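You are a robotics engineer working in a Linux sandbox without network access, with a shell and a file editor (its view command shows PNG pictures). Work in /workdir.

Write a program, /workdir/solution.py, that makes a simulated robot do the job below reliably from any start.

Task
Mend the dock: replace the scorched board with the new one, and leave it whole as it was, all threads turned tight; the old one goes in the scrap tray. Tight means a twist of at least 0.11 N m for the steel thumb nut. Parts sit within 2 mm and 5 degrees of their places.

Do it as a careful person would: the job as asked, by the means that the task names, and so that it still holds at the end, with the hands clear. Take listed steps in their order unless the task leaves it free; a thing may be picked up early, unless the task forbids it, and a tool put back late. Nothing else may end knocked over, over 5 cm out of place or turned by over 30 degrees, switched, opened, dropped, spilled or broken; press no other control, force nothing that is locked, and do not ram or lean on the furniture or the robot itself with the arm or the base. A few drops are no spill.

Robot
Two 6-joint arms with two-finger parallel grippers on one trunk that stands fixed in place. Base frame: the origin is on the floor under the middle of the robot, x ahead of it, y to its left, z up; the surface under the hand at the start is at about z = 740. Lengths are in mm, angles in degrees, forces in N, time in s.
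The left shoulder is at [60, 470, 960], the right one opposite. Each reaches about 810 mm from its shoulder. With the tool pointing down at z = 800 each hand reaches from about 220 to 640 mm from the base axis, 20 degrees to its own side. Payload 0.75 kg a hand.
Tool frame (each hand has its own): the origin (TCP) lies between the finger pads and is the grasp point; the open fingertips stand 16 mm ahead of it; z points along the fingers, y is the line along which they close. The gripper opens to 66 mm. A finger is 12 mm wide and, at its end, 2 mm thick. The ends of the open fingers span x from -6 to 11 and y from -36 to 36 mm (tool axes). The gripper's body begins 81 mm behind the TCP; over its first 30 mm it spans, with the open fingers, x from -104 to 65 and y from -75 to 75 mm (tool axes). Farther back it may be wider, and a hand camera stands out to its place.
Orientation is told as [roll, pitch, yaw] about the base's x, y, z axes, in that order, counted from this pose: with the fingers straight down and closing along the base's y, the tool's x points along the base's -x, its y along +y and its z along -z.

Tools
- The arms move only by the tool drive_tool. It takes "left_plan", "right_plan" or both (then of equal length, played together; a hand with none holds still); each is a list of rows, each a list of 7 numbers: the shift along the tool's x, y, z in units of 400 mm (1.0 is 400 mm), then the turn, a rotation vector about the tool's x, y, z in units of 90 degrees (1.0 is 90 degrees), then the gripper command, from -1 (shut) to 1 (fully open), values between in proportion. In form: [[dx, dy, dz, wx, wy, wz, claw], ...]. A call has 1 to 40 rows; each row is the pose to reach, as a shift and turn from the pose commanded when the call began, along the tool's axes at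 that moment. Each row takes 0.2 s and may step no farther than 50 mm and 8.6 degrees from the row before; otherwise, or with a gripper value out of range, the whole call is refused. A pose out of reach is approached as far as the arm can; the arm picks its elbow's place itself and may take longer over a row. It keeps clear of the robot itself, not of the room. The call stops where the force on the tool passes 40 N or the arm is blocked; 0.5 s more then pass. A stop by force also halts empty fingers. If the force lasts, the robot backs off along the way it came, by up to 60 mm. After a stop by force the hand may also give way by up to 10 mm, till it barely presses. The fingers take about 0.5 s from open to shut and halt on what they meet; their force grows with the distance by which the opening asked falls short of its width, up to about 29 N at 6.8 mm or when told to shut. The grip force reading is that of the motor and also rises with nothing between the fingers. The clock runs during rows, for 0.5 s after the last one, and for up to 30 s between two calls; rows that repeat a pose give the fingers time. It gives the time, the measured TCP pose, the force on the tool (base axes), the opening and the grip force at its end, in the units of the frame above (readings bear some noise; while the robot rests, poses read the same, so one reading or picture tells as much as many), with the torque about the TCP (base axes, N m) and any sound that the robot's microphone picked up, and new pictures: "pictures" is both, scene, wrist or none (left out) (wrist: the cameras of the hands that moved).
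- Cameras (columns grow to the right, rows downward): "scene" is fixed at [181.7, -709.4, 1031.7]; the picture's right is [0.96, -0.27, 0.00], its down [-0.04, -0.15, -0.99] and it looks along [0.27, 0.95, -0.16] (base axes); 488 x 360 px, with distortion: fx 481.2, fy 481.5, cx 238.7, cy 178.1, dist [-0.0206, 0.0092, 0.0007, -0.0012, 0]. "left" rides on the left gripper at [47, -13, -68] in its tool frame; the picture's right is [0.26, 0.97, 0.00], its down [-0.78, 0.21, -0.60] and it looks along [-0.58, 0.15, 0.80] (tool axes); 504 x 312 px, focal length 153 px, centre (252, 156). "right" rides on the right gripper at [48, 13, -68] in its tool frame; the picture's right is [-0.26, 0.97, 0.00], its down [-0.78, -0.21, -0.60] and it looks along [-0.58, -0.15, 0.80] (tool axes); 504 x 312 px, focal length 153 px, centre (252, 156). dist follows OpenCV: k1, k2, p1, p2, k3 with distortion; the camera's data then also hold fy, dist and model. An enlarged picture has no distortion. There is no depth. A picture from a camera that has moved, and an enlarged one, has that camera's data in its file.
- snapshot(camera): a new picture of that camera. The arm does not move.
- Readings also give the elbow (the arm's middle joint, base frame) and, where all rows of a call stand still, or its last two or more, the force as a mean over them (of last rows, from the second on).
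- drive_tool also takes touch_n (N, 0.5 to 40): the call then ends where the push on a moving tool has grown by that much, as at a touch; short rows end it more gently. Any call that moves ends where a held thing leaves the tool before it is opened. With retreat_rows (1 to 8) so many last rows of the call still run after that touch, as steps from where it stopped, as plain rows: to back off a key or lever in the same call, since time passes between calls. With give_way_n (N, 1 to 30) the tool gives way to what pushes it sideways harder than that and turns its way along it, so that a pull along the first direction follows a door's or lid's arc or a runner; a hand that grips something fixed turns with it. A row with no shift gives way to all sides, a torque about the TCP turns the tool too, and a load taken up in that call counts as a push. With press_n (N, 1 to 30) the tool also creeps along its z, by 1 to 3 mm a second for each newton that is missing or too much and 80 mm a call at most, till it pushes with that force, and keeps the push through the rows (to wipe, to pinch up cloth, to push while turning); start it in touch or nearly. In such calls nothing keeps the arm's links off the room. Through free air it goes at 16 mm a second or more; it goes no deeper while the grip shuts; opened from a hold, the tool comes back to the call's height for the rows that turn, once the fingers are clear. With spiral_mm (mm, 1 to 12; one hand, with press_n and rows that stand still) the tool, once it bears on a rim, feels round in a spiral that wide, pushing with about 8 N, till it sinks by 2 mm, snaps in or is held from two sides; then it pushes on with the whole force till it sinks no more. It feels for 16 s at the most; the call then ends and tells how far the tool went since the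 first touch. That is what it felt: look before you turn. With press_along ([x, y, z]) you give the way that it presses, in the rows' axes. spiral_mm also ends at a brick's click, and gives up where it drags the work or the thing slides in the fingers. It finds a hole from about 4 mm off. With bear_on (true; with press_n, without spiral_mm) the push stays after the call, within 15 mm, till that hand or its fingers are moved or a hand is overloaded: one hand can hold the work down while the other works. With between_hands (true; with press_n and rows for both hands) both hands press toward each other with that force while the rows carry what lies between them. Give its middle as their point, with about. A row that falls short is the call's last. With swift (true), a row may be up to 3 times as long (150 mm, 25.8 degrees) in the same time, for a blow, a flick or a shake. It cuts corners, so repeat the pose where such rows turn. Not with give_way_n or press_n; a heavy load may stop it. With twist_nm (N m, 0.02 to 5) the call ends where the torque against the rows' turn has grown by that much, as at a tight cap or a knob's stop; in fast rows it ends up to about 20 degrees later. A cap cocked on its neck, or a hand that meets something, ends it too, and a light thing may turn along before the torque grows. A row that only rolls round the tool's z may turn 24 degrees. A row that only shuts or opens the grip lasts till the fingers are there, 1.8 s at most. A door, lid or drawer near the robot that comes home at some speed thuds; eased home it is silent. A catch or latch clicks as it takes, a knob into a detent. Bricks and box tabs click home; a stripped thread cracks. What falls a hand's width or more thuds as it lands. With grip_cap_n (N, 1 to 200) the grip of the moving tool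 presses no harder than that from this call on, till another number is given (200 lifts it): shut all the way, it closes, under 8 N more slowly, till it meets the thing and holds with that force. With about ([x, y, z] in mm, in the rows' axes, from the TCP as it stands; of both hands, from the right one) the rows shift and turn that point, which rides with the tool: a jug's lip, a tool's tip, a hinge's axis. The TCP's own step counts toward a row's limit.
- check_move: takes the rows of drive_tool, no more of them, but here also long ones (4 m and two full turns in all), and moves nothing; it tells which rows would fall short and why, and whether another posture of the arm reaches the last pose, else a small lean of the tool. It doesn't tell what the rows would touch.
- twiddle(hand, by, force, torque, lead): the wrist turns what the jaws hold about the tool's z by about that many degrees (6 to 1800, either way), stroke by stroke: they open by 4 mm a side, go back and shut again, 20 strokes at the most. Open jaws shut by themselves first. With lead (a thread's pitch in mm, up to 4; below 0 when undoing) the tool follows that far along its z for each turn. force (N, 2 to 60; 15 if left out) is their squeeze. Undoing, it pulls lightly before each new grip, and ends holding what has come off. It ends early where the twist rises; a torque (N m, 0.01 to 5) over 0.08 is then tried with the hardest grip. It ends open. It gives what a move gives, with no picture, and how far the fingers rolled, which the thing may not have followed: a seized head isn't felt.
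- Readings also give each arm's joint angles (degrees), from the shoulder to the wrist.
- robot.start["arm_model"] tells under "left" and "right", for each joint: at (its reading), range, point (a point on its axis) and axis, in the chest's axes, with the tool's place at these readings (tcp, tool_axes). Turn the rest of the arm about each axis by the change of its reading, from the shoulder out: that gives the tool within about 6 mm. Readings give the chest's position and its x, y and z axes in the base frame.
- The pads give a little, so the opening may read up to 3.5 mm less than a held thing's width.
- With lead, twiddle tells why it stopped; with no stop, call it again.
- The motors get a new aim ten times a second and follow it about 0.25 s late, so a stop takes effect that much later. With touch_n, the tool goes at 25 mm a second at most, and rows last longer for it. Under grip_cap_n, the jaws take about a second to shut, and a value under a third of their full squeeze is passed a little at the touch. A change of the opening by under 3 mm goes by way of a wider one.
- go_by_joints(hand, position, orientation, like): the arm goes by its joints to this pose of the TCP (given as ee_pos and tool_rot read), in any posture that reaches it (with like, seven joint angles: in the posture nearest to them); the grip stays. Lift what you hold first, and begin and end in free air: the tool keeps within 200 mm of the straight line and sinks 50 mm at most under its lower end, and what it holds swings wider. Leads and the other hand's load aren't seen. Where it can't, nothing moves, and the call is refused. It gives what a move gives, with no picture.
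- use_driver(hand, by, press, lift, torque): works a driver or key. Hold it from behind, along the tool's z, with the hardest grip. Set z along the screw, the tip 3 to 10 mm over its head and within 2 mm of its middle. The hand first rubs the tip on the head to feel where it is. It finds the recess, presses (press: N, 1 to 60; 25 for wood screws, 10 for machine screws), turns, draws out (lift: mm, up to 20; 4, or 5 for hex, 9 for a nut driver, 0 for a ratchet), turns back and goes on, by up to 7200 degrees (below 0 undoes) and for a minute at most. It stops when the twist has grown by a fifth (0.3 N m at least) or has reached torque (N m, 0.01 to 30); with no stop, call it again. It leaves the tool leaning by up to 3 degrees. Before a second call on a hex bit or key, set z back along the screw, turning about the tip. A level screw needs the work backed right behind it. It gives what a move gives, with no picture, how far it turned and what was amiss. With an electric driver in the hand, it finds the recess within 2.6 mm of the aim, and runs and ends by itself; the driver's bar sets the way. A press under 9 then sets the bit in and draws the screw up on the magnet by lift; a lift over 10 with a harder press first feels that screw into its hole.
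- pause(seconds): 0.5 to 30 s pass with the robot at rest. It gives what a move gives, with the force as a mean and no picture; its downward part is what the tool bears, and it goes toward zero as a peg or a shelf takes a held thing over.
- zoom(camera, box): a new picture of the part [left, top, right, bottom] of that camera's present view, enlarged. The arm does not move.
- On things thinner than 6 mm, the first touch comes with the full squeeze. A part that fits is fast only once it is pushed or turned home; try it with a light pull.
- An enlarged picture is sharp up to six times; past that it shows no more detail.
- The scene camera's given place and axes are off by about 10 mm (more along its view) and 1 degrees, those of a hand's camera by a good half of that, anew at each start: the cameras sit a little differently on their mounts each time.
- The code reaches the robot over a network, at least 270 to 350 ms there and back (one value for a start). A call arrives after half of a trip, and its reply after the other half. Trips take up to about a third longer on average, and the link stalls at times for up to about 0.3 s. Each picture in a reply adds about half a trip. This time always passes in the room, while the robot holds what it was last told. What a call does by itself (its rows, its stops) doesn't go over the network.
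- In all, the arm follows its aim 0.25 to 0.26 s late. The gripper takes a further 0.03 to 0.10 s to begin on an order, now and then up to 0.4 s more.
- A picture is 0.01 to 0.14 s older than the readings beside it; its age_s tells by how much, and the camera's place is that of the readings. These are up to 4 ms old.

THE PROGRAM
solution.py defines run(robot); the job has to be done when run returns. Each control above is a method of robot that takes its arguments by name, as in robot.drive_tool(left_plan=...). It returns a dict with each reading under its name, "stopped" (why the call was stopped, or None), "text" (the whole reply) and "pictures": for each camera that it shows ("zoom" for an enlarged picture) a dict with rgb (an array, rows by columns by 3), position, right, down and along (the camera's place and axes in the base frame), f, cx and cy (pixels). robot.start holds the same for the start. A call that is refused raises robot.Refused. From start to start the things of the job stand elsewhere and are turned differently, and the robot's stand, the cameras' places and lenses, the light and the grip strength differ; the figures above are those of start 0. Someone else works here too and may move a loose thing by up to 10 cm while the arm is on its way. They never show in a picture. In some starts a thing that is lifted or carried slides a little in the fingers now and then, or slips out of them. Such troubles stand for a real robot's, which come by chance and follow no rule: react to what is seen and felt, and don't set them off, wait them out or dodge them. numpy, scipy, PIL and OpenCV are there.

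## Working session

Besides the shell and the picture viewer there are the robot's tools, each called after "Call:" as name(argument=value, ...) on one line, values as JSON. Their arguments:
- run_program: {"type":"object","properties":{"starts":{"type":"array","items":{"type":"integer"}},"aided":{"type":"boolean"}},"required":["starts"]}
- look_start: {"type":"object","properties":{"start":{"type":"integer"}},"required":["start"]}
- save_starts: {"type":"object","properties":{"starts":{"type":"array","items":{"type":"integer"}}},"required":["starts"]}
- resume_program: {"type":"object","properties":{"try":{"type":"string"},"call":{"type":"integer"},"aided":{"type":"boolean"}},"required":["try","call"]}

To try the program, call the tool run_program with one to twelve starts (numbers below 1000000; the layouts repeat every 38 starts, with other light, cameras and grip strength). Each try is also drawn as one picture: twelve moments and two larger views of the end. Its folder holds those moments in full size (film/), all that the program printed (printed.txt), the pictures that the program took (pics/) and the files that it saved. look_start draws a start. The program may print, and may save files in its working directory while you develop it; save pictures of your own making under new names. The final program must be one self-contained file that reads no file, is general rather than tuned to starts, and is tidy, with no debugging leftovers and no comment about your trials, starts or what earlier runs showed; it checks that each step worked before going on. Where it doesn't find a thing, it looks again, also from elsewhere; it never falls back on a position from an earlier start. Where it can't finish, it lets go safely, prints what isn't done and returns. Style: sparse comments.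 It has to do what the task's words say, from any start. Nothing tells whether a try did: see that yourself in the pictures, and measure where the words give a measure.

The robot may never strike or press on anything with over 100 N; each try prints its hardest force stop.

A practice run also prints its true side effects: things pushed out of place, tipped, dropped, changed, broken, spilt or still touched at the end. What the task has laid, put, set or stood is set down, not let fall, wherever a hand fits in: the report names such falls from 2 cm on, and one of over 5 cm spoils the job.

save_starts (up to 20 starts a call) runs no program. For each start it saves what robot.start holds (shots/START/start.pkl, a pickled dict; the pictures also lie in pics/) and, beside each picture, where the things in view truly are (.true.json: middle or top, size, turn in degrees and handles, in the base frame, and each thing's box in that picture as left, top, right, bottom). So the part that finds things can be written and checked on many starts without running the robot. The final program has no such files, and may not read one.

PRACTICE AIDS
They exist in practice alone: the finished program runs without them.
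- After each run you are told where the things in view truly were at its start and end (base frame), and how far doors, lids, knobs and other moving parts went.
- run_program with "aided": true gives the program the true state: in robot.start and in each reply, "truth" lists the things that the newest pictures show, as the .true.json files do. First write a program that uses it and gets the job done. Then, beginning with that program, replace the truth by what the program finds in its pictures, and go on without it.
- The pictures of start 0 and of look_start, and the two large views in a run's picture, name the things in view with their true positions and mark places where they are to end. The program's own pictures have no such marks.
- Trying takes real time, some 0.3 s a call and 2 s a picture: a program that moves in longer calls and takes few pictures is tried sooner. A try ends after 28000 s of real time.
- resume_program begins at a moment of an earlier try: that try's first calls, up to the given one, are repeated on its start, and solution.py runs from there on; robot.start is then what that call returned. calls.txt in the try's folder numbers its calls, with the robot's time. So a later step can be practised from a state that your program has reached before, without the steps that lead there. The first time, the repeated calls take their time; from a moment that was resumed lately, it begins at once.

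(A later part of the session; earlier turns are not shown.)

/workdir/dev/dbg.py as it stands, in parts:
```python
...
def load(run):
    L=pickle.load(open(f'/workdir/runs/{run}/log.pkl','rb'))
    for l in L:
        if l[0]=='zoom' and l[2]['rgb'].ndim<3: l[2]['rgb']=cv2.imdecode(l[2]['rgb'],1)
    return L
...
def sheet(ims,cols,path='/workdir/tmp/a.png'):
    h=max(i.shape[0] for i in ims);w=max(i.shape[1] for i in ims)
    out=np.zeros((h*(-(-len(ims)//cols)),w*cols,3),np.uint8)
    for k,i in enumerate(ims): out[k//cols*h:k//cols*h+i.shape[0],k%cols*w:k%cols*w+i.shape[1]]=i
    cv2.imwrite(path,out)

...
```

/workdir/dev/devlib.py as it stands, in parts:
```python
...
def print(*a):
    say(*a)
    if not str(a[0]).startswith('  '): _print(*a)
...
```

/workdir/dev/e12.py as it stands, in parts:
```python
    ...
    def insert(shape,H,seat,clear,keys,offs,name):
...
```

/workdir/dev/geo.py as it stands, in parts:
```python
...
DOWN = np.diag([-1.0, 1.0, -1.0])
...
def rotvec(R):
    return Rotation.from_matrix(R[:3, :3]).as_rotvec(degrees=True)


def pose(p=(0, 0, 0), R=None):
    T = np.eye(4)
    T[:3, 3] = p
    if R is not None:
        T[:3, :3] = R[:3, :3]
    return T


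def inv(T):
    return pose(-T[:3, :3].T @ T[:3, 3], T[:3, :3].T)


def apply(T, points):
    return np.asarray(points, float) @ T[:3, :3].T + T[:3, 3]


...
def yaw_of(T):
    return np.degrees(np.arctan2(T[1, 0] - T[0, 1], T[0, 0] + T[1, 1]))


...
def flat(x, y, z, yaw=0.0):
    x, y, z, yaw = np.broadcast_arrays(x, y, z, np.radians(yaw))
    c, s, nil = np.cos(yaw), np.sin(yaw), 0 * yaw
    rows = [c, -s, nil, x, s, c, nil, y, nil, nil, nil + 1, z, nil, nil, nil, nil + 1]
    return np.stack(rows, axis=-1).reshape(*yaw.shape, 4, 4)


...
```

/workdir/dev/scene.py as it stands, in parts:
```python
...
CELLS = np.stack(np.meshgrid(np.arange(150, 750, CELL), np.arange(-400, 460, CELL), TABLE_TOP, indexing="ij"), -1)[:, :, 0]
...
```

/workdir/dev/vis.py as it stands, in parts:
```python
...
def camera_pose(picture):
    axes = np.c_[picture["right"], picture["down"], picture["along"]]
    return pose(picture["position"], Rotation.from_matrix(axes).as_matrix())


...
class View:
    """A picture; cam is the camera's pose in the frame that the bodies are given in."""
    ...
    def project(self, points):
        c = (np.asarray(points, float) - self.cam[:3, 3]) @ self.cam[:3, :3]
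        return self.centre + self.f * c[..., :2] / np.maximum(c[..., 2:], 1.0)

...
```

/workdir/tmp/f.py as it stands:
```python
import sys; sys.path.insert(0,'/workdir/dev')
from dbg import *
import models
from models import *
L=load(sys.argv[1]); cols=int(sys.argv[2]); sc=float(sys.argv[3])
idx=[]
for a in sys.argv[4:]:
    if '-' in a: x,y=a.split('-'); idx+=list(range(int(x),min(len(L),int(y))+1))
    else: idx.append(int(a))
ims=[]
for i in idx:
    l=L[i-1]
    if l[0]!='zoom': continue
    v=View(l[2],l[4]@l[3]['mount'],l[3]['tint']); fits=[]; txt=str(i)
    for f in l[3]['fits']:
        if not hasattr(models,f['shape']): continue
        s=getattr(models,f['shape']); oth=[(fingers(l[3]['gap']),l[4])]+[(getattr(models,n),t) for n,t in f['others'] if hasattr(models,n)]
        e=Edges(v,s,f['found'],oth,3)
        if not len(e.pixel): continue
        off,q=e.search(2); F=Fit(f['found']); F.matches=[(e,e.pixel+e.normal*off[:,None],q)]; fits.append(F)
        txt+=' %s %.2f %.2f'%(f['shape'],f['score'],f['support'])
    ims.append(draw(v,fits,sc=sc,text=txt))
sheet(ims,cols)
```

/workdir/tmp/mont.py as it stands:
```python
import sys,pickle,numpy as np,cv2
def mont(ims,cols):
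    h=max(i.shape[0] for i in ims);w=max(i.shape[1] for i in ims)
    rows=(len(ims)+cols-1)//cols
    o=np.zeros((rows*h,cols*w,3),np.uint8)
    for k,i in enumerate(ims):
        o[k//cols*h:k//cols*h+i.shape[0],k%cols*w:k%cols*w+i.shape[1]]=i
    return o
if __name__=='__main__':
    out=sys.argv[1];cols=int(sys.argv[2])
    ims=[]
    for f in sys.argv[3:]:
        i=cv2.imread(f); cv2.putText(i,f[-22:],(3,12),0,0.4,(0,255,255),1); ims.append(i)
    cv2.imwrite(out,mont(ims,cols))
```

```bash
cd /workdir; cat runs/024_start9/trace.txt | cut -c1-200; grep -h "regist\|mount" runs/024_start{0,22}/trace.txt; tail -22 runs/024_start19/trace.txt
```

```text
  [1] 1.0 l (330.9 121.4 985.9) e(0.2 -0.3 -0.5) (-0.1 -0.1 0.0) F(2.7 -3.8 1.3) Tz 0.02 q7 51.8 gap 66.0
  [2] 3.9 l (279.2 403.1 965.2) e(-0.8 3.1 1.2) (-0.1 0.0 -0.2) F(3.5 -0.5 1.2) Tz 0.02 q7 16.7 gap 66.0
  [3] 5.0 r (307.6 -174.1 1055.3) e(-0.1 -0.1 -0.3) (0.1 0.1 -0.1) F(1.1 1.0 0.5) Tz -0.03 q7 49.9 gap 66.0
  [4] 7.9 r (281.4 -400.1 966.1) e(1.4 -0.1 2.1) (0.1 0.0 0.3) F(2.7 0.7 1.1) Tz -0.04 q7 17.1 gap 66.0
  [5] 10.2 r (337.6 -240.7 841.5) e(-2.4 -0.7 -2.5) (-0.5 0.4 0.1) F(-2.8 -2.5 1.0) Tz 0.04 q7 39.5 gap 66.0
  [6] 11.7 r (338.4 -240.2 840.1) e(-1.6 -0.2 -3.9) (-0.5 0.4 -0.4) F(-3.9 -2.8 1.1) Tz 0.02 q7 40.0 gap 34.0
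  [8] 13.8 r (339.1 -239.4 840.7) e(-0.9 0.6 -3.3) (-0.4 0.3 -0.4) F(-2.8 -2.5 -0.2) Tz -0.04 q7 40.0 gap 62.0
    mount 0.9952941176470588 0.9884375602128099 [-7.62  3.37  4.  ] [ 0.15 -0.   -0.42]
  [10] 16.9 r (288.8 -131.0 998.9) e(-1.2 -1.0 -5.1) (-0.4 0.2 0.0) F(0.4 1.9 -2.7) Tz -0.01 q7 56.0 gap 66.0
    <12> COVER 0.49 0.33 at (852.5 -96.6 761.4) 54.7 tilt 1.2 moved (5.0 -4.0 9.4) (-1.1 -0.6 2.6)
    <12> COVER 0.80 0.59 at (880.6 -96.7 746.7) -115.0 tilt 12.2 moved (33.1 -4.1 -5.3) (-1.2 -12.1 12.8)
    <13> COVER 0.34 0.33 at (831.9 -243.1 745.3) 83.9 tilt 0.5 moved (15.2 4.0 -6.7) (0.4 -0.2 0.6)
    <13> COVER 0.44 0.40 at (794.9 -239.6 759.8) -96.4 tilt 1.5 moved (-21.8 7.5 7.8) (0.4 1.4 0.2)
    <14> COVER 0.64 0.62 at (492.6 -57.3 749.1) 89.1 tilt 0.7 moved (16.1 12.2 -2.9) (-0.5 -0.5 -0.1)
    <14> COVER 0.96 0.95 at (483.0 -62.6 750.5) -91.3 tilt 0.8 moved (6.5 7.0 -1.5) (-0.8 -0.4 -0.5)
  [15] 23.0 r (481.7 -64.6 944.9) e(-2.8 -4.3 -6.6) (-0.5 0.7 -0.3) F(-5.6 -6.3 -1.5) Tz -0.04 q7 0.1 gap 66.0
    <17> COVER 0.35 0.21 at (794.7 -238.2 762.9) 80.9 tilt 6.5 moved (-1.8 14.4 10.9) (-2.1 -6.1 -0.6)
    <17> COVER 0.38 0.28 at (787.2 -242.2 768.0) -99.6 tilt 1.4 moved (-9.3 10.5 16.0) (-1.4 0.3 -1.1)
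    <18> COVER 0.56 0.55 at (485.7 -54.8 750.3) 88.4 tilt 1.0 moved (8.3 3.5 -1.7) (-1.0 0.3 -0.5)
    <18> COVER 0.84 0.85 at (477.6 -59.3 749.6) -91.6 tilt 0.8 moved (0.3 -0.9 -2.4) (-0.7 0.3 -0.5)
    <19> FITTED_COVER 0.89 0.88 at (478.6 -59.2 749.5) -91.5 tilt 1.8 moved (1.5 0.5 -2.5) (-0.3 -1.8 0.1)
  [20] 28.0 r (516.2 -101.7 861.1) e(-2.4 -2.8 -0.3) (-0.0 0.3 0.1) F(1.1 0.1 0.6) Tz 0.0 q7 0.6 gap 66.0
    <21> FITTED_COVER 0.98 0.97 at (477.5 -54.7 755.0) -91.0 tilt 1.3 moved (5.4 3.5 3.0) (-0.4 1.3 0.5)
  [22] 30.3 r (440.3 -26.4 858.6) e(-6.9 -1.5 -2.8) (-0.2 0.3 0.2) F(-5.7 -6.4 0.3) Tz -0.01 q7 0.6 gap 66.0
    <23> FITTED_COVER 0.96 0.96 at (478.5 -54.8 750.1) -91.2 tilt 0.4 moved (-1.7 -0.9 -1.9) (0.0 0.4 -0.2)
  [24] 32.4 r (483.6 -64.4 840.4) e(-0.9 -4.1 -1.1) (-0.5 0.3 -0.2) F(-1.7 -2.3 1.2) Tz 0.01 q7 0.4 gap 66.0
    <25> FITTED_COVER 0.91 0.85 at (480.3 -55.5 752.0) -91.2 tilt 0.5 moved (0.9 -0.7 0.0) (-0.1 0.5 -0.0)
    registered [-2.45  4.55  0.  ] skew [ 0.79 -0.44  0.76] offset [ 0.15 -0.    1.23] left [[-0.8, 1.5, -1.4], [0.2, 2.0, 0.5], [0.3, 1.8, 1.7], [-0.0, 0.0, 0.0]]
  [26] 35.6 r (289.7 -127.6 1003.5) e(-0.3 2.4 -0.5) (0.4 -0.4 0.1) F(3.4 5.1 0.6) Tz 0.01 q7 57.9 gap 66.0
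    <28> TRAY 0.64 0.40 at (657.2 31.5 735.8) 13.3 tilt 0.4 moved (-5.9 8.9 -4.2) (0.4 0.1 -1.9)
    <28> TRAY 0.64 0.40 at (656.3 31.3 736.3) -166.7 tilt 0.4 moved (-6.8 8.7 -3.7) (0.4 -0.0 -1.9)
    <29> NEW_BOARD 0.96 0.94 at (338.7 21.1 759.2) 143.2 tilt 0.4 moved (-5.4 -7.8 19.2) (-0.3 -0.2 -0.4)
    <29> NEW_BOARD 0.75 0.72 at (338.8 21.3 759.0) -36.8 tilt 0.3 moved (-5.3 -7.7 19.0) (-0.3 -0.2 -0.4)
  [30] 39.7 r (431.4 -131.1 1001.5) e(-2.5 -1.1 -3.0) (-0.6 0.8 -0.1) F(-3.6 -4.5 -1.1) Tz -0.06 q7 49.3 gap 66.0
    <32> TRAY 0.94 0.84 at (621.5 40.1 756.5) 102.4 tilt 1.6 moved (-15.9 -10.4 16.5) (-0.1 -1.6 -0.5)
    <32> TRAY 0.94 0.83 at (621.6 40.1 756.4) -77.6 tilt 1.6 moved (-15.8 -10.4 16.4) (-0.0 -1.6 -0.5)
  [33] 44.4 r (281.5 -400.0 963.6) e(1.5 0.0 -0.4) (-0.4 -0.3 0.2) F(2.7 2.2 0.4) Tz 0.0 q7 19.1 gap 66.0
  [34] 46.7 l (334.2 242.7 841.7) e(-5.8 2.7 -2.3) (0.6 0.4 0.3) F(-2.6 2.5 0.4) Tz 0.01 q7 40.1 gap 66.0
  [35] 48.3 l (335.6 240.4 840.9) e(-4.4 0.4 -3.1) (0.1 0.2 0.3) F(-1.5 0.0 1.2) Tz -0.01 q7 40.0 gap 34.0
  [37] 50.4 l (335.9 241.2 840.7) e(-4.1 1.2 -3.3) (0.3 0.3 0.4) F(-1.8 1.1 0.6) Tz 0.0 q7 40.1 gap 62.0
    mount 0.9415730337078652 0.8801664537283022 [-2.88 -1.72  5.66] [ 0.89 -0.53  0.09]
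  [39] 54.7 l (424.4 -40.6 946.0) e(-1.6 0.5 -6.9) (0.5 0.4 -0.1) F(-4.1 5.7 -0.2) Tz 0.03 q7 4.3 gap 66.0
    <41> COVER 0.42 0.19 at (896.6 49.2 754.2) 54.6 tilt 3.4 moved (6.0 -4.3 2.2) (3.4 0.2 4.8)
    <41> COVER 0.51 0.19 at (858.1 52.4 766.9) -127.4 tilt 6.8 moved (-32.5 -1.1 14.9) (-4.3 -5.3 2.8)
    <42> COVER 0.55 0.52 at (495.3 -47.6 754.0) 89.2 tilt 3.3 moved (10.1 6.5 2.0) (1.8 -2.7 0.7)
    <42> COVER 0.95 0.89 at (486.7 -52.1 754.0) -90.5 tilt 3.5 moved (1.5 2.1 2.0) (2.4 -2.6 1.0)
    <43> FITTED_COVER 0.99 0.95 at (486.6 -51.9 754.0) -90.5 tilt 3.6 moved (-1.1 0.7 2.0) (2.4 -2.7 0.0)
  [44] 59.4 l (396.3 -74.3 861.8) e(-3.6 -1.4 -1.1) (-0.0 0.3 -0.1) F(0.6 -0.9 1.9) Tz 0.01 q7 5.5 gap 66.0
    <45> FITTED_COVER 1.00 1.00 at (475.5 -64.5 753.4) -91.1 tilt 0.4 moved (-1.5 -3.7 1.4) (-0.3 -0.2 -0.6)
  [46] 61.6 l (491.1 -2.6 860.8) e(2.0 3.0 -2.1) (0.1 0.2 0.2) F(6.9 -8.6 -2.0) Tz 0.01 q7 5.3 gap 66.0
    <47> FITTED_COVER 0.98 0.94 at (474.9 -61.5 750.6) -91.5 tilt 0.2 moved (-0.2 2.3 -1.4) (-0.1 0.2 -0.4)
  [48] 63.5 l (459.7 -38.2 835.4) e(-6.2 3.0 -7.5) (0.7 0.3 -0.7) F(-4.5 5.4 0.5) Tz 0.02 q7 2.5 gap 66.0
    <49> FITTED_COVER 0.95 0.71 at (472.2 -63.2 752.0) -91.7 tilt 0.2 moved (-3.2 -1.9 0.0) (0.1 0.1 -0.2)
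    registered [ 0.73 -1.07  0.04] skew [-2.21  2.44  1.25] offset [8.16 7.77 0.14] left [[1.9, 0.8, -0.6], [1.6, -0.1, -0.3], [3.0, 1.2, 0.9], [0.0, -0.0, -0.0]]
  [50] 67.1 l (291.9 126.1 1002.7) e(1.9 -3.9 -1.3) (-0.5 -0.5 0.1) F(3.6 -5.1 0.6) Tz -0.04 q7 57.6 gap 66.0
    <52> TRAY 0.00 0.00 at (803.9 838.5 740.0) 54.8 tilt 0.0 moved (0.0 0.0 0.0) (0.0 0.0 0.0)
    <52> TRAY 0.00 0.00 at (803.9 838.5 740.0) -125.2 tilt 0.0 moved (0.0 0.0 0.0) (0.0 0.0 0.0)
    <53> TRAY 0.96 0.92 at (620.0 45.2 753.0) 104.9 tilt 2.5 moved (-10.9 5.4 13.0) (0.6 -2.5 0.1)
    <53> TRAY 0.95 0.90 at (620.0 45.2 753.1) -75.1 tilt 2.5 moved (-10.9 5.4 13.1) (0.6 -2.5 0.1)
  [54] 70.5 l (431.4 134.2 998.4) e(-2.4 4.2 -6.1) (0.5 0.7 0.1) F(-4.2 4.5 -1.9) Tz 0.04 q7 48.7 gap 66.0
    <56> TRAY 0.80 0.69 at (614.3 47.0 751.7) 104.6 tilt 2.1 moved (-8.3 3.4 11.7) (0.9 -1.9 -1.5)
    <56> TRAY 0.81 0.72 at (614.3 47.0 751.7) -75.5 tilt 2.1 moved (-8.3 3.4 11.7) (0.8 -2.0 -1.5)
STATE 56 1 70.5
[('dock base', array([481., -55.]), -90), ('new board', array([345.,  29.]), 143), ('scrap tray', array([624.,  44.]), -75)]
    mount 1.0 0.9999998463175025 [ 0.45  4.49 -1.21] [ 0.35  0.15 -0.68]
    registered [-0.4   0.88 -0.  ] skew [-0.43  1.15 -1.02] offset [-0.25  0.65 -0.94] left [[1.1, 0.0, -0.9], [-0.8, 0.5, 1.7], [-0.8, 1.3, -0.2], [-0.0, -0.0, -0.0]]
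    mount 0.9952153110047847 0.9829875835288084 [-6.75  5.54  6.92] [ 0.28 -0.49  0.28]
    registered [-0.24 -0.12  0.78] skew [ 1.29 -1.16  1.18] offset [-2.59  4.72 -0.73] left [[-0.5, -0.3, -1.2], [-0.8, -0.4, -0.1], [2.2, 2.0, -1.8], [0.0, 0.0, -0.0]]
    mount 1.0 0.9999998221505675 [-4.33 -0.18 -0.21] [ 0.03  0.15 -0.04]
    registered [-0.9   0.16  0.  ] skew [-1.08 -0.56  0.39] offset [-0.01 -0.03 -1.4 ] left [[0.5, -0.6, -1.2], [-0.4, -0.1, 0.7], [-0.7, 0.2, -0.6], [-0.0, 0.0, 0.0]]
    mount 0.963718820861678 0.9307345483930739 [-0.47  1.9   1.64] [-0.55 -0.51  0.16]
    registered [-0.25 -0.14 -0.29] skew [ 0.67  0.08 -1.87] offset [3.24 5.02 0.33] left [[1.0, 0.4, -0.5], [1.5, 0.8, 0.5], [3.8, 2.6, -0.1], [0.0, 0.0, 0.0]]
    mount 1.0 0.9999998287639438 [-0.   -2.15  3.32] [-0.12 -0.33  0.23]
  [10] 17.9 r (289.5 -130.9 1000.0) e(-0.5 -0.9 -4.0) (-0.1 0.1 -0.1) F(0.5 0.2 -3.2) Tz 0.01 q7 56.0 gap 65.9
    <12> COVER 0.36 0.34 at (793.0 -167.6 744.5) 91.1 tilt 1.9 moved (15.8 6.3 -7.5) (0.4 1.9 0.6)
    <12> COVER 0.41 0.39 at (769.4 -168.3 767.6) -89.0 tilt 1.2 moved (-7.8 5.5 15.6) (0.3 1.2 0.4)
    <13> COVER 0.50 0.33 at (799.2 -17.4 757.6) 68.4 tilt 2.3 moved (6.7 1.5 5.6) (2.1 -0.9 3.5)
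    <13> COVER 0.87 0.70 at (823.9 -15.8 742.8) -106.6 tilt 10.7 moved (31.4 3.1 -9.2) (1.7 -10.6 8.4)
  [14] 23.7 r (631.6 -139.7 946.7) e(-3.1 -5.1 -6.1) (-0.7 0.8 -0.3) F(-8.3 -5.1 -1.1) Tz 0.0 q7 -1.0 gap 65.9
    <16> COVER 0.49 0.28 at (752.9 -3.7 764.4) 73.7 tilt 3.6 moved (4.4 -3.6 12.4) (-0.7 3.5 -1.3)
    <16> COVER 0.44 0.29 at (749.0 11.7 754.5) -104.8 tilt 5.5 moved (0.5 11.8 2.5) (3.9 3.9 0.1)
    <17> COVER 0.46 0.40 at (734.6 -142.6 757.7) 89.3 tilt 5.0 moved (-1.7 2.7 5.7) (0.8 -5.0 0.5)
    <17> COVER 0.47 0.47 at (722.4 -148.7 759.8) -92.8 tilt 2.1 moved (-13.8 -3.4 7.8) (-1.5 -1.5 -1.6)
    <18> FITTED_COVER 0.20 0.07 at (793.2 -12.1 740.4) -106.3 tilt 5.7 moved (-15.1 6.4 -11.6) (-1.4 -5.5 0.3)
  [19] 28.8 r (663.0 -151.7 858.3) e(-2.2 -5.6 -4.5) (-0.4 1.0 -0.3) F(-7.9 -5.3 0.4) Tz 0.01 q7 2.8 gap 65.9
    <21> COVER 0.38 0.18 at (752.2 -138.8 761.2) 88.7 tilt 3.5 moved (0.2 -6.7 9.2) (-0.5 -3.5 -0.9)
    <21> COVER 0.35 0.11 at (729.0 -143.5 777.2) -91.6 tilt 2.5 moved (-23.0 -11.5 25.2) (-0.5 2.4 -1.1)
    <22> FITTED_COVER 0.15 0.13 at (808.6 -29.1 726.7) -100.3 tilt 6.3 moved (0.3 -10.5 -25.3) (-5.5 3.1 6.3)
  [23] 33.3 r (594.0 -43.9 857.8) e(-5.8 2.1 -5.1) (-0.3 0.6 0.3) F(-3.5 -3.5 0.2) Tz -0.02 q7 3.0 gap 65.9
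    <25> COVER 0.50 0.52 at (538.5 100.4 749.9) 88.5 tilt 2.2 moved (7.9 7.8 -2.1) (2.1 0.6 -0.1)
    <25> COVER 0.90 0.80 at (530.4 97.2 749.4) -91.6 tilt 1.0 moved (-0.3 4.6 -2.6) (-0.7 0.7 -0.2)
    <26> FITTED_COVER 0.93 0.85 at (530.3 97.2 749.6) -91.6 tilt 1.0 moved (0.1 2.7 -2.4) (-0.7 0.7 0.0)
  [27] 36.9 r (616.8 -79.1 843.9) e(2.1 -4.4 1.0) (0.0 0.2 -0.6) F(-6.7 -4.6 0.8) Tz 0.02 q7 6.4 gap 65.9
    <28> FITTED_COVER 0.92 0.88 at (537.1 96.1 752.6) -91.9 tilt 0.6 moved (5.4 -2.6 0.6) (-0.0 -0.6 -0.3)
```

```bash
cd /workdir/dev; cat > ../tmp/r1.py <<'EOF'
import sys; sys.path.insert(0,'/workdir/dev')
from dbg import *
from scene import *
for run in ('024_start0','024_start9','024_start22'):
    L=load(run)
    for name in ('right','left'):
        obs=[(l[3]['reading'],inv(l[4])@f['found']) for l in L if l[0]=='zoom' and l[1]==name for f in l[3]['fits'] if f['shape']=='FITTED_COVER']
        D=[r@f for r,f in obs]
        print(run,name,'tilts',np.array([rotvec(d@flat(0,0,0,90)) for d in D]).round(1).tolist())
        m=Rotation.from_matrix([d[:3,:3] for d in D[1:]]).mean().as_matrix()
        skew=flat(0,0,0,yaw_of(m))[:3,:3]@m.T
        read=np.array([r[:3,3] for r,f in obs]); rel=np.array([skew@r[:3,:3]@apply(f,27*Z) for r,f in obs])
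        print('   apparent',(read+rel-(read+rel)[-1]).round(1).tolist())
        R=Rotation.align_vectors(-(rel-rel.mean(0)),read-read.mean(0))[0]
        p=R.apply(read)+rel; print('   rot',R.as_rotvec(degrees=True),(p-p[-1]).round(1).tolist())
ims=[]
for run in ('024_start0','024_start9','024_start22'):
    st=pickle.load(open(glob.glob(f'../runs/{run}/state_*')[0],'rb')); L=load(run)
    V=[View(l[2],l[4]@l[3]['mount'],l[3]['tint']) for l in L if l[0]=='zoom' and l[2]['f']<170 and l[4][2,3]>1000][-4:]
    for v in V:
        px=v.project(CELLS).astype(np.float32)
        im=cv2.remap(np.clip(v.rgb,0,255).astype(np.uint8)[:,:,::-1],px[...,0],px[...,1],cv2.INTER_LINEAR)
        ims.append(cv2.resize(im[::-1,::-1],None,fx=1.8,fy=1.8))
    ims.append(cv2.resize(np.dstack([st['free'][::-1,::-1].astype(np.uint8)*255]*3),None,fx=1.8,fy=1.8))
sheet(ims,5)
EOF
python3 ../tmp/r1.py
```

```text
024_start0 right tilts [[0.2, -1.2, 1.2], [0.1, -2.3, 1.5], [0.5, -1.3, 1.4], [0.4, -1.1, 1.3]]
   apparent [[-1.4, -1.3, -1.2], [-0.0, -1.4, 2.2], [-0.5, 2.0, -0.5], [0.0, 0.0, 0.0]]
   rot [-0.83  1.25  1.13] [[1.3, 0.1, -0.8], [0.9, 0.1, 1.3], [-0.6, 1.6, -0.2], [0.0, 0.0, 0.0]]
024_start0 left tilts [[-1.1, 1.3, -1.5], [-1.1, 0.9, -0.9], [-1.6, 1.5, -0.9], [-1.3, 1.2, -0.9]]
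   apparent [[-0.8, -0.2, -1.2], [-0.1, -0.4, 0.1], [1.4, 1.7, -1.3], [0.0, 0.0, 0.0]]
   rot [ 0.09  0.17 -0.42] [[-0.5, -0.4, -1.2], [-0.2, -0.2, 0.2], [1.7, 1.3, -1.4], [0.0, 0.0, 0.0]]
024_start9 right tilts [[-0.3, -1.8, -1.5], [-0.7, -0.5, -1.0], [-0.7, -0.1, -1.2], [-0.8, 0.4, -1.2]]
   apparent [[-3.0, -1.4, -1.1], [0.4, 1.6, 1.3], [-1.1, 0.6, -0.0], [0.0, 0.0, 0.0]]
   rot [-1.03  1.73 -0.87] [[0.2, 0.5, -1.1], [0.4, 1.4, 1.0], [0.1, 1.6, 0.6], [0.0, 0.0, 0.0]]
024_start9 left tilts [[2.5, -2.6, -0.5], [2.1, -2.8, -1.1], [2.1, -2.6, -1.5], [2.2, -2.4, -1.7]]
   apparent [[4.9, 3.6, 0.1], [3.3, -0.4, 1.7], [3.1, 1.9, 0.0], [0.0, 0.0, 0.0]]
   rot [ 1.53 -1.11 -0.8 ] [[2.7, 1.1, -0.7], [2.3, -0.2, -0.5], [3.1, 0.7, 1.5], [0.0, 0.0, 0.0]]
024_start22 right tilts [[1.5, 0.7, -0.6], [1.4, -0.1, -0.6], [1.1, 0.5, -0.7], [1.1, 0.6, -0.7]]
   apparent [[-0.9, -1.1, -1.2], [0.7, 0.1, 0.2], [-1.0, -0.4, -0.2], [0.0, 0.0, 0.0]]
   rot [-0.49  0.56 -0.82] [[0.2, -0.1, -1.2], [0.4, -0.2, 0.1], [-0.3, 0.4, -0.1], [0.0, 0.0, 0.0]]
024_start22 left tilts [[-0.6, -0.4, 1.8], [-0.7, -0.3, 1.8], [-0.9, -0.7, 1.7], [-0.7, -0.1, 1.5]]
   apparent [[2.9, 1.2, -0.3], [1.4, 2.2, 0.6], [6.3, 0.7, 0.2], [0.0, 0.0, 0.0]]
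   rot [-0.03 -0.11  2.21] [[1.3, 0.5, -0.4], [1.8, 0.5, 0.5], [4.2, 2.7, 0.2], [0.0, 0.0, 0.0]]
```

View /workdir/tmp/a.png

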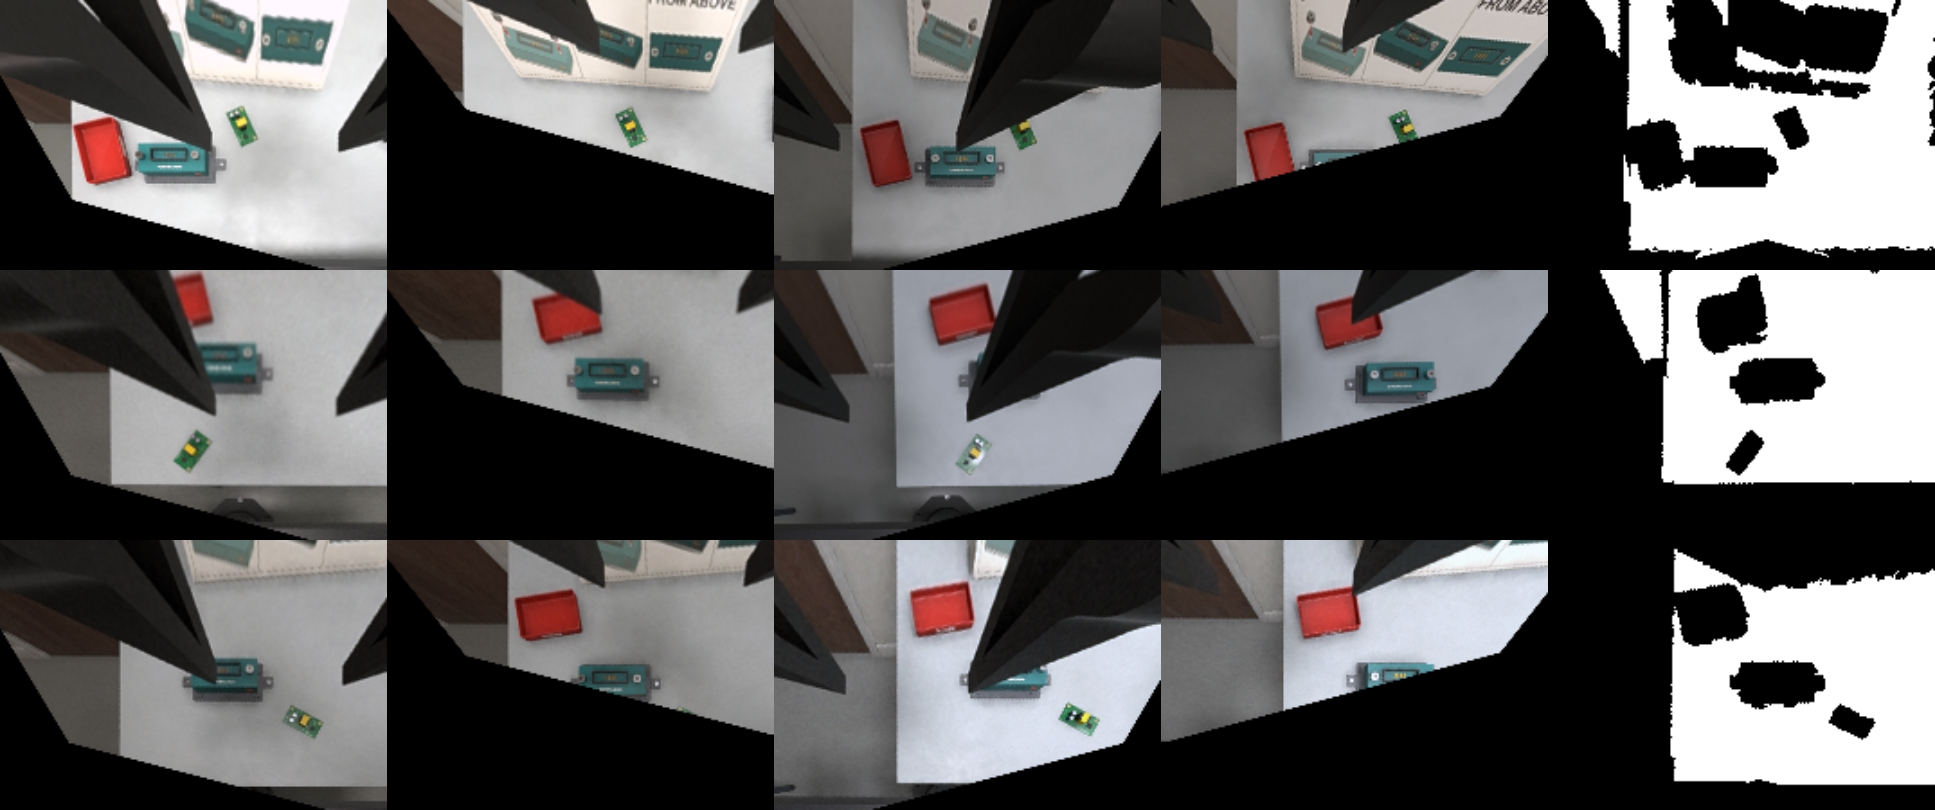

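```bash
cd /workdir/dev; cat > ../tmp/r2.py <<'EOF'
import sys; sys.path.insert(0,'/workdir/dev')
from dbg import *
from scene import *
for run in ('024_start0','024_start9','024_start22'):
    L=load(run); st=pickle.load(open(glob.glob(f'../runs/{run}/state_*')[0],'rb'))['start']
    for name in ('right','left'):
        R=Rotation.from_euler("xyz", st[name+"_tool_rot"], degrees=True).as_matrix()
        M=inv(pose(st[name+"_ee_pos"], R @ DOWN))@camera_pose(st['pictures'][name])
        o=[]
        for i,l in enumerate(L):
            if l[0]=='zoom' and l[1]==name and any(f['shape']=='FITTED_COVER' for f in l[3]['fits']):
                T=camera_pose(l[2])@inv(M); o.append((i+1,(T-l[3]['reading'])[:3,3].round(1).tolist(),rotvec(T@inv(l[3]['reading'])).round(1).tolist()))
        print(run,name,*o)
print({k:v for k,v in L[-1][2].items() if k!='rgb'})
EOF
python3 ../tmp/r2.py; python3 ../tmp/f.py 024_start9 4 1 19 21 23 25 43 45 47 49
```

```text
024_start0 right (20, [0.7, 1.5, 0.9], [0.3, -0.1, 0.0]) (22, [0.0, -0.5, -1.2], [-0.0, 0.1, -0.1]) (24, [0.7, -0.8, -0.1], [0.1, 0.0, -0.1]) (26, [-0.1, -0.1, 0.2], [0.1, -0.0, 0.0])
024_start0 left (46, [0.8, 0.5, 0.4], [-0.1, -0.0, -0.0]) (48, [0.9, 0.5, -0.3], [-0.1, 0.0, -0.1]) (50, [-1.2, -0.6, 0.2], [-0.1, -0.0, -0.3]) (52, [0.5, 0.7, -0.4], [-0.1, 0.0, -0.1])
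024_start9 right (19, [2.0, 1.4, 1.0], [0.1, -0.3, 0.4]) (21, [-0.1, -0.6, -0.7], [-0.1, 0.0, -0.0]) (23, [0.7, -1.1, 0.2], [-0.1, 0.1, 0.0]) (25, [0.0, 0.3, 0.4], [-0.0, 0.0, 0.1])
024_start9 left (43, [0.4, -2.1, 0.8], [-0.1, -0.2, 0.1]) (45, [0.1, -1.7, 0.2], [-0.1, -0.2, 0.0]) (47, [-0.6, -1.6, 0.7], [0.1, 0.0, 0.0]) (49, [2.4, -0.3, 0.7], [-0.1, -0.1, 0.2])
024_start22 right (20, [0.2, 0.2, 0.3], [-0.0, -0.1, 0.2]) (22, [-0.2, 0.1, -1.0], [-0.1, -0.0, -0.0]) (24, [0.0, -0.5, 0.0], [-0.1, -0.1, -0.0]) (26, [-0.2, -0.1, -0.1], [-0.1, 0.0, 0.0])
024_start22 left (41, [-0.2, -0.3, 1.0], [-0.0, -0.2, -0.1]) (43, [-0.8, -0.2, -0.6], [0.1, -0.2, 0.0]) (45, [-2.2, -0.9, 0.5], [0.1, 0.0, -0.2]) (47, [1.4, 1.2, 0.5], [0.0, -0.2, 0.2])
{'position': array([ 366.4,  111.2, 1070. ]), 'right': array([-0.28,  0.96, -0.06]), 'down': array([0.61, 0.23, 0.76]), 'along': array([ 0.74,  0.17, -0.65]), 'f': 710.8, 'cx': 389.1, 'cy': 403.3, 'age_s': 0.029}
```

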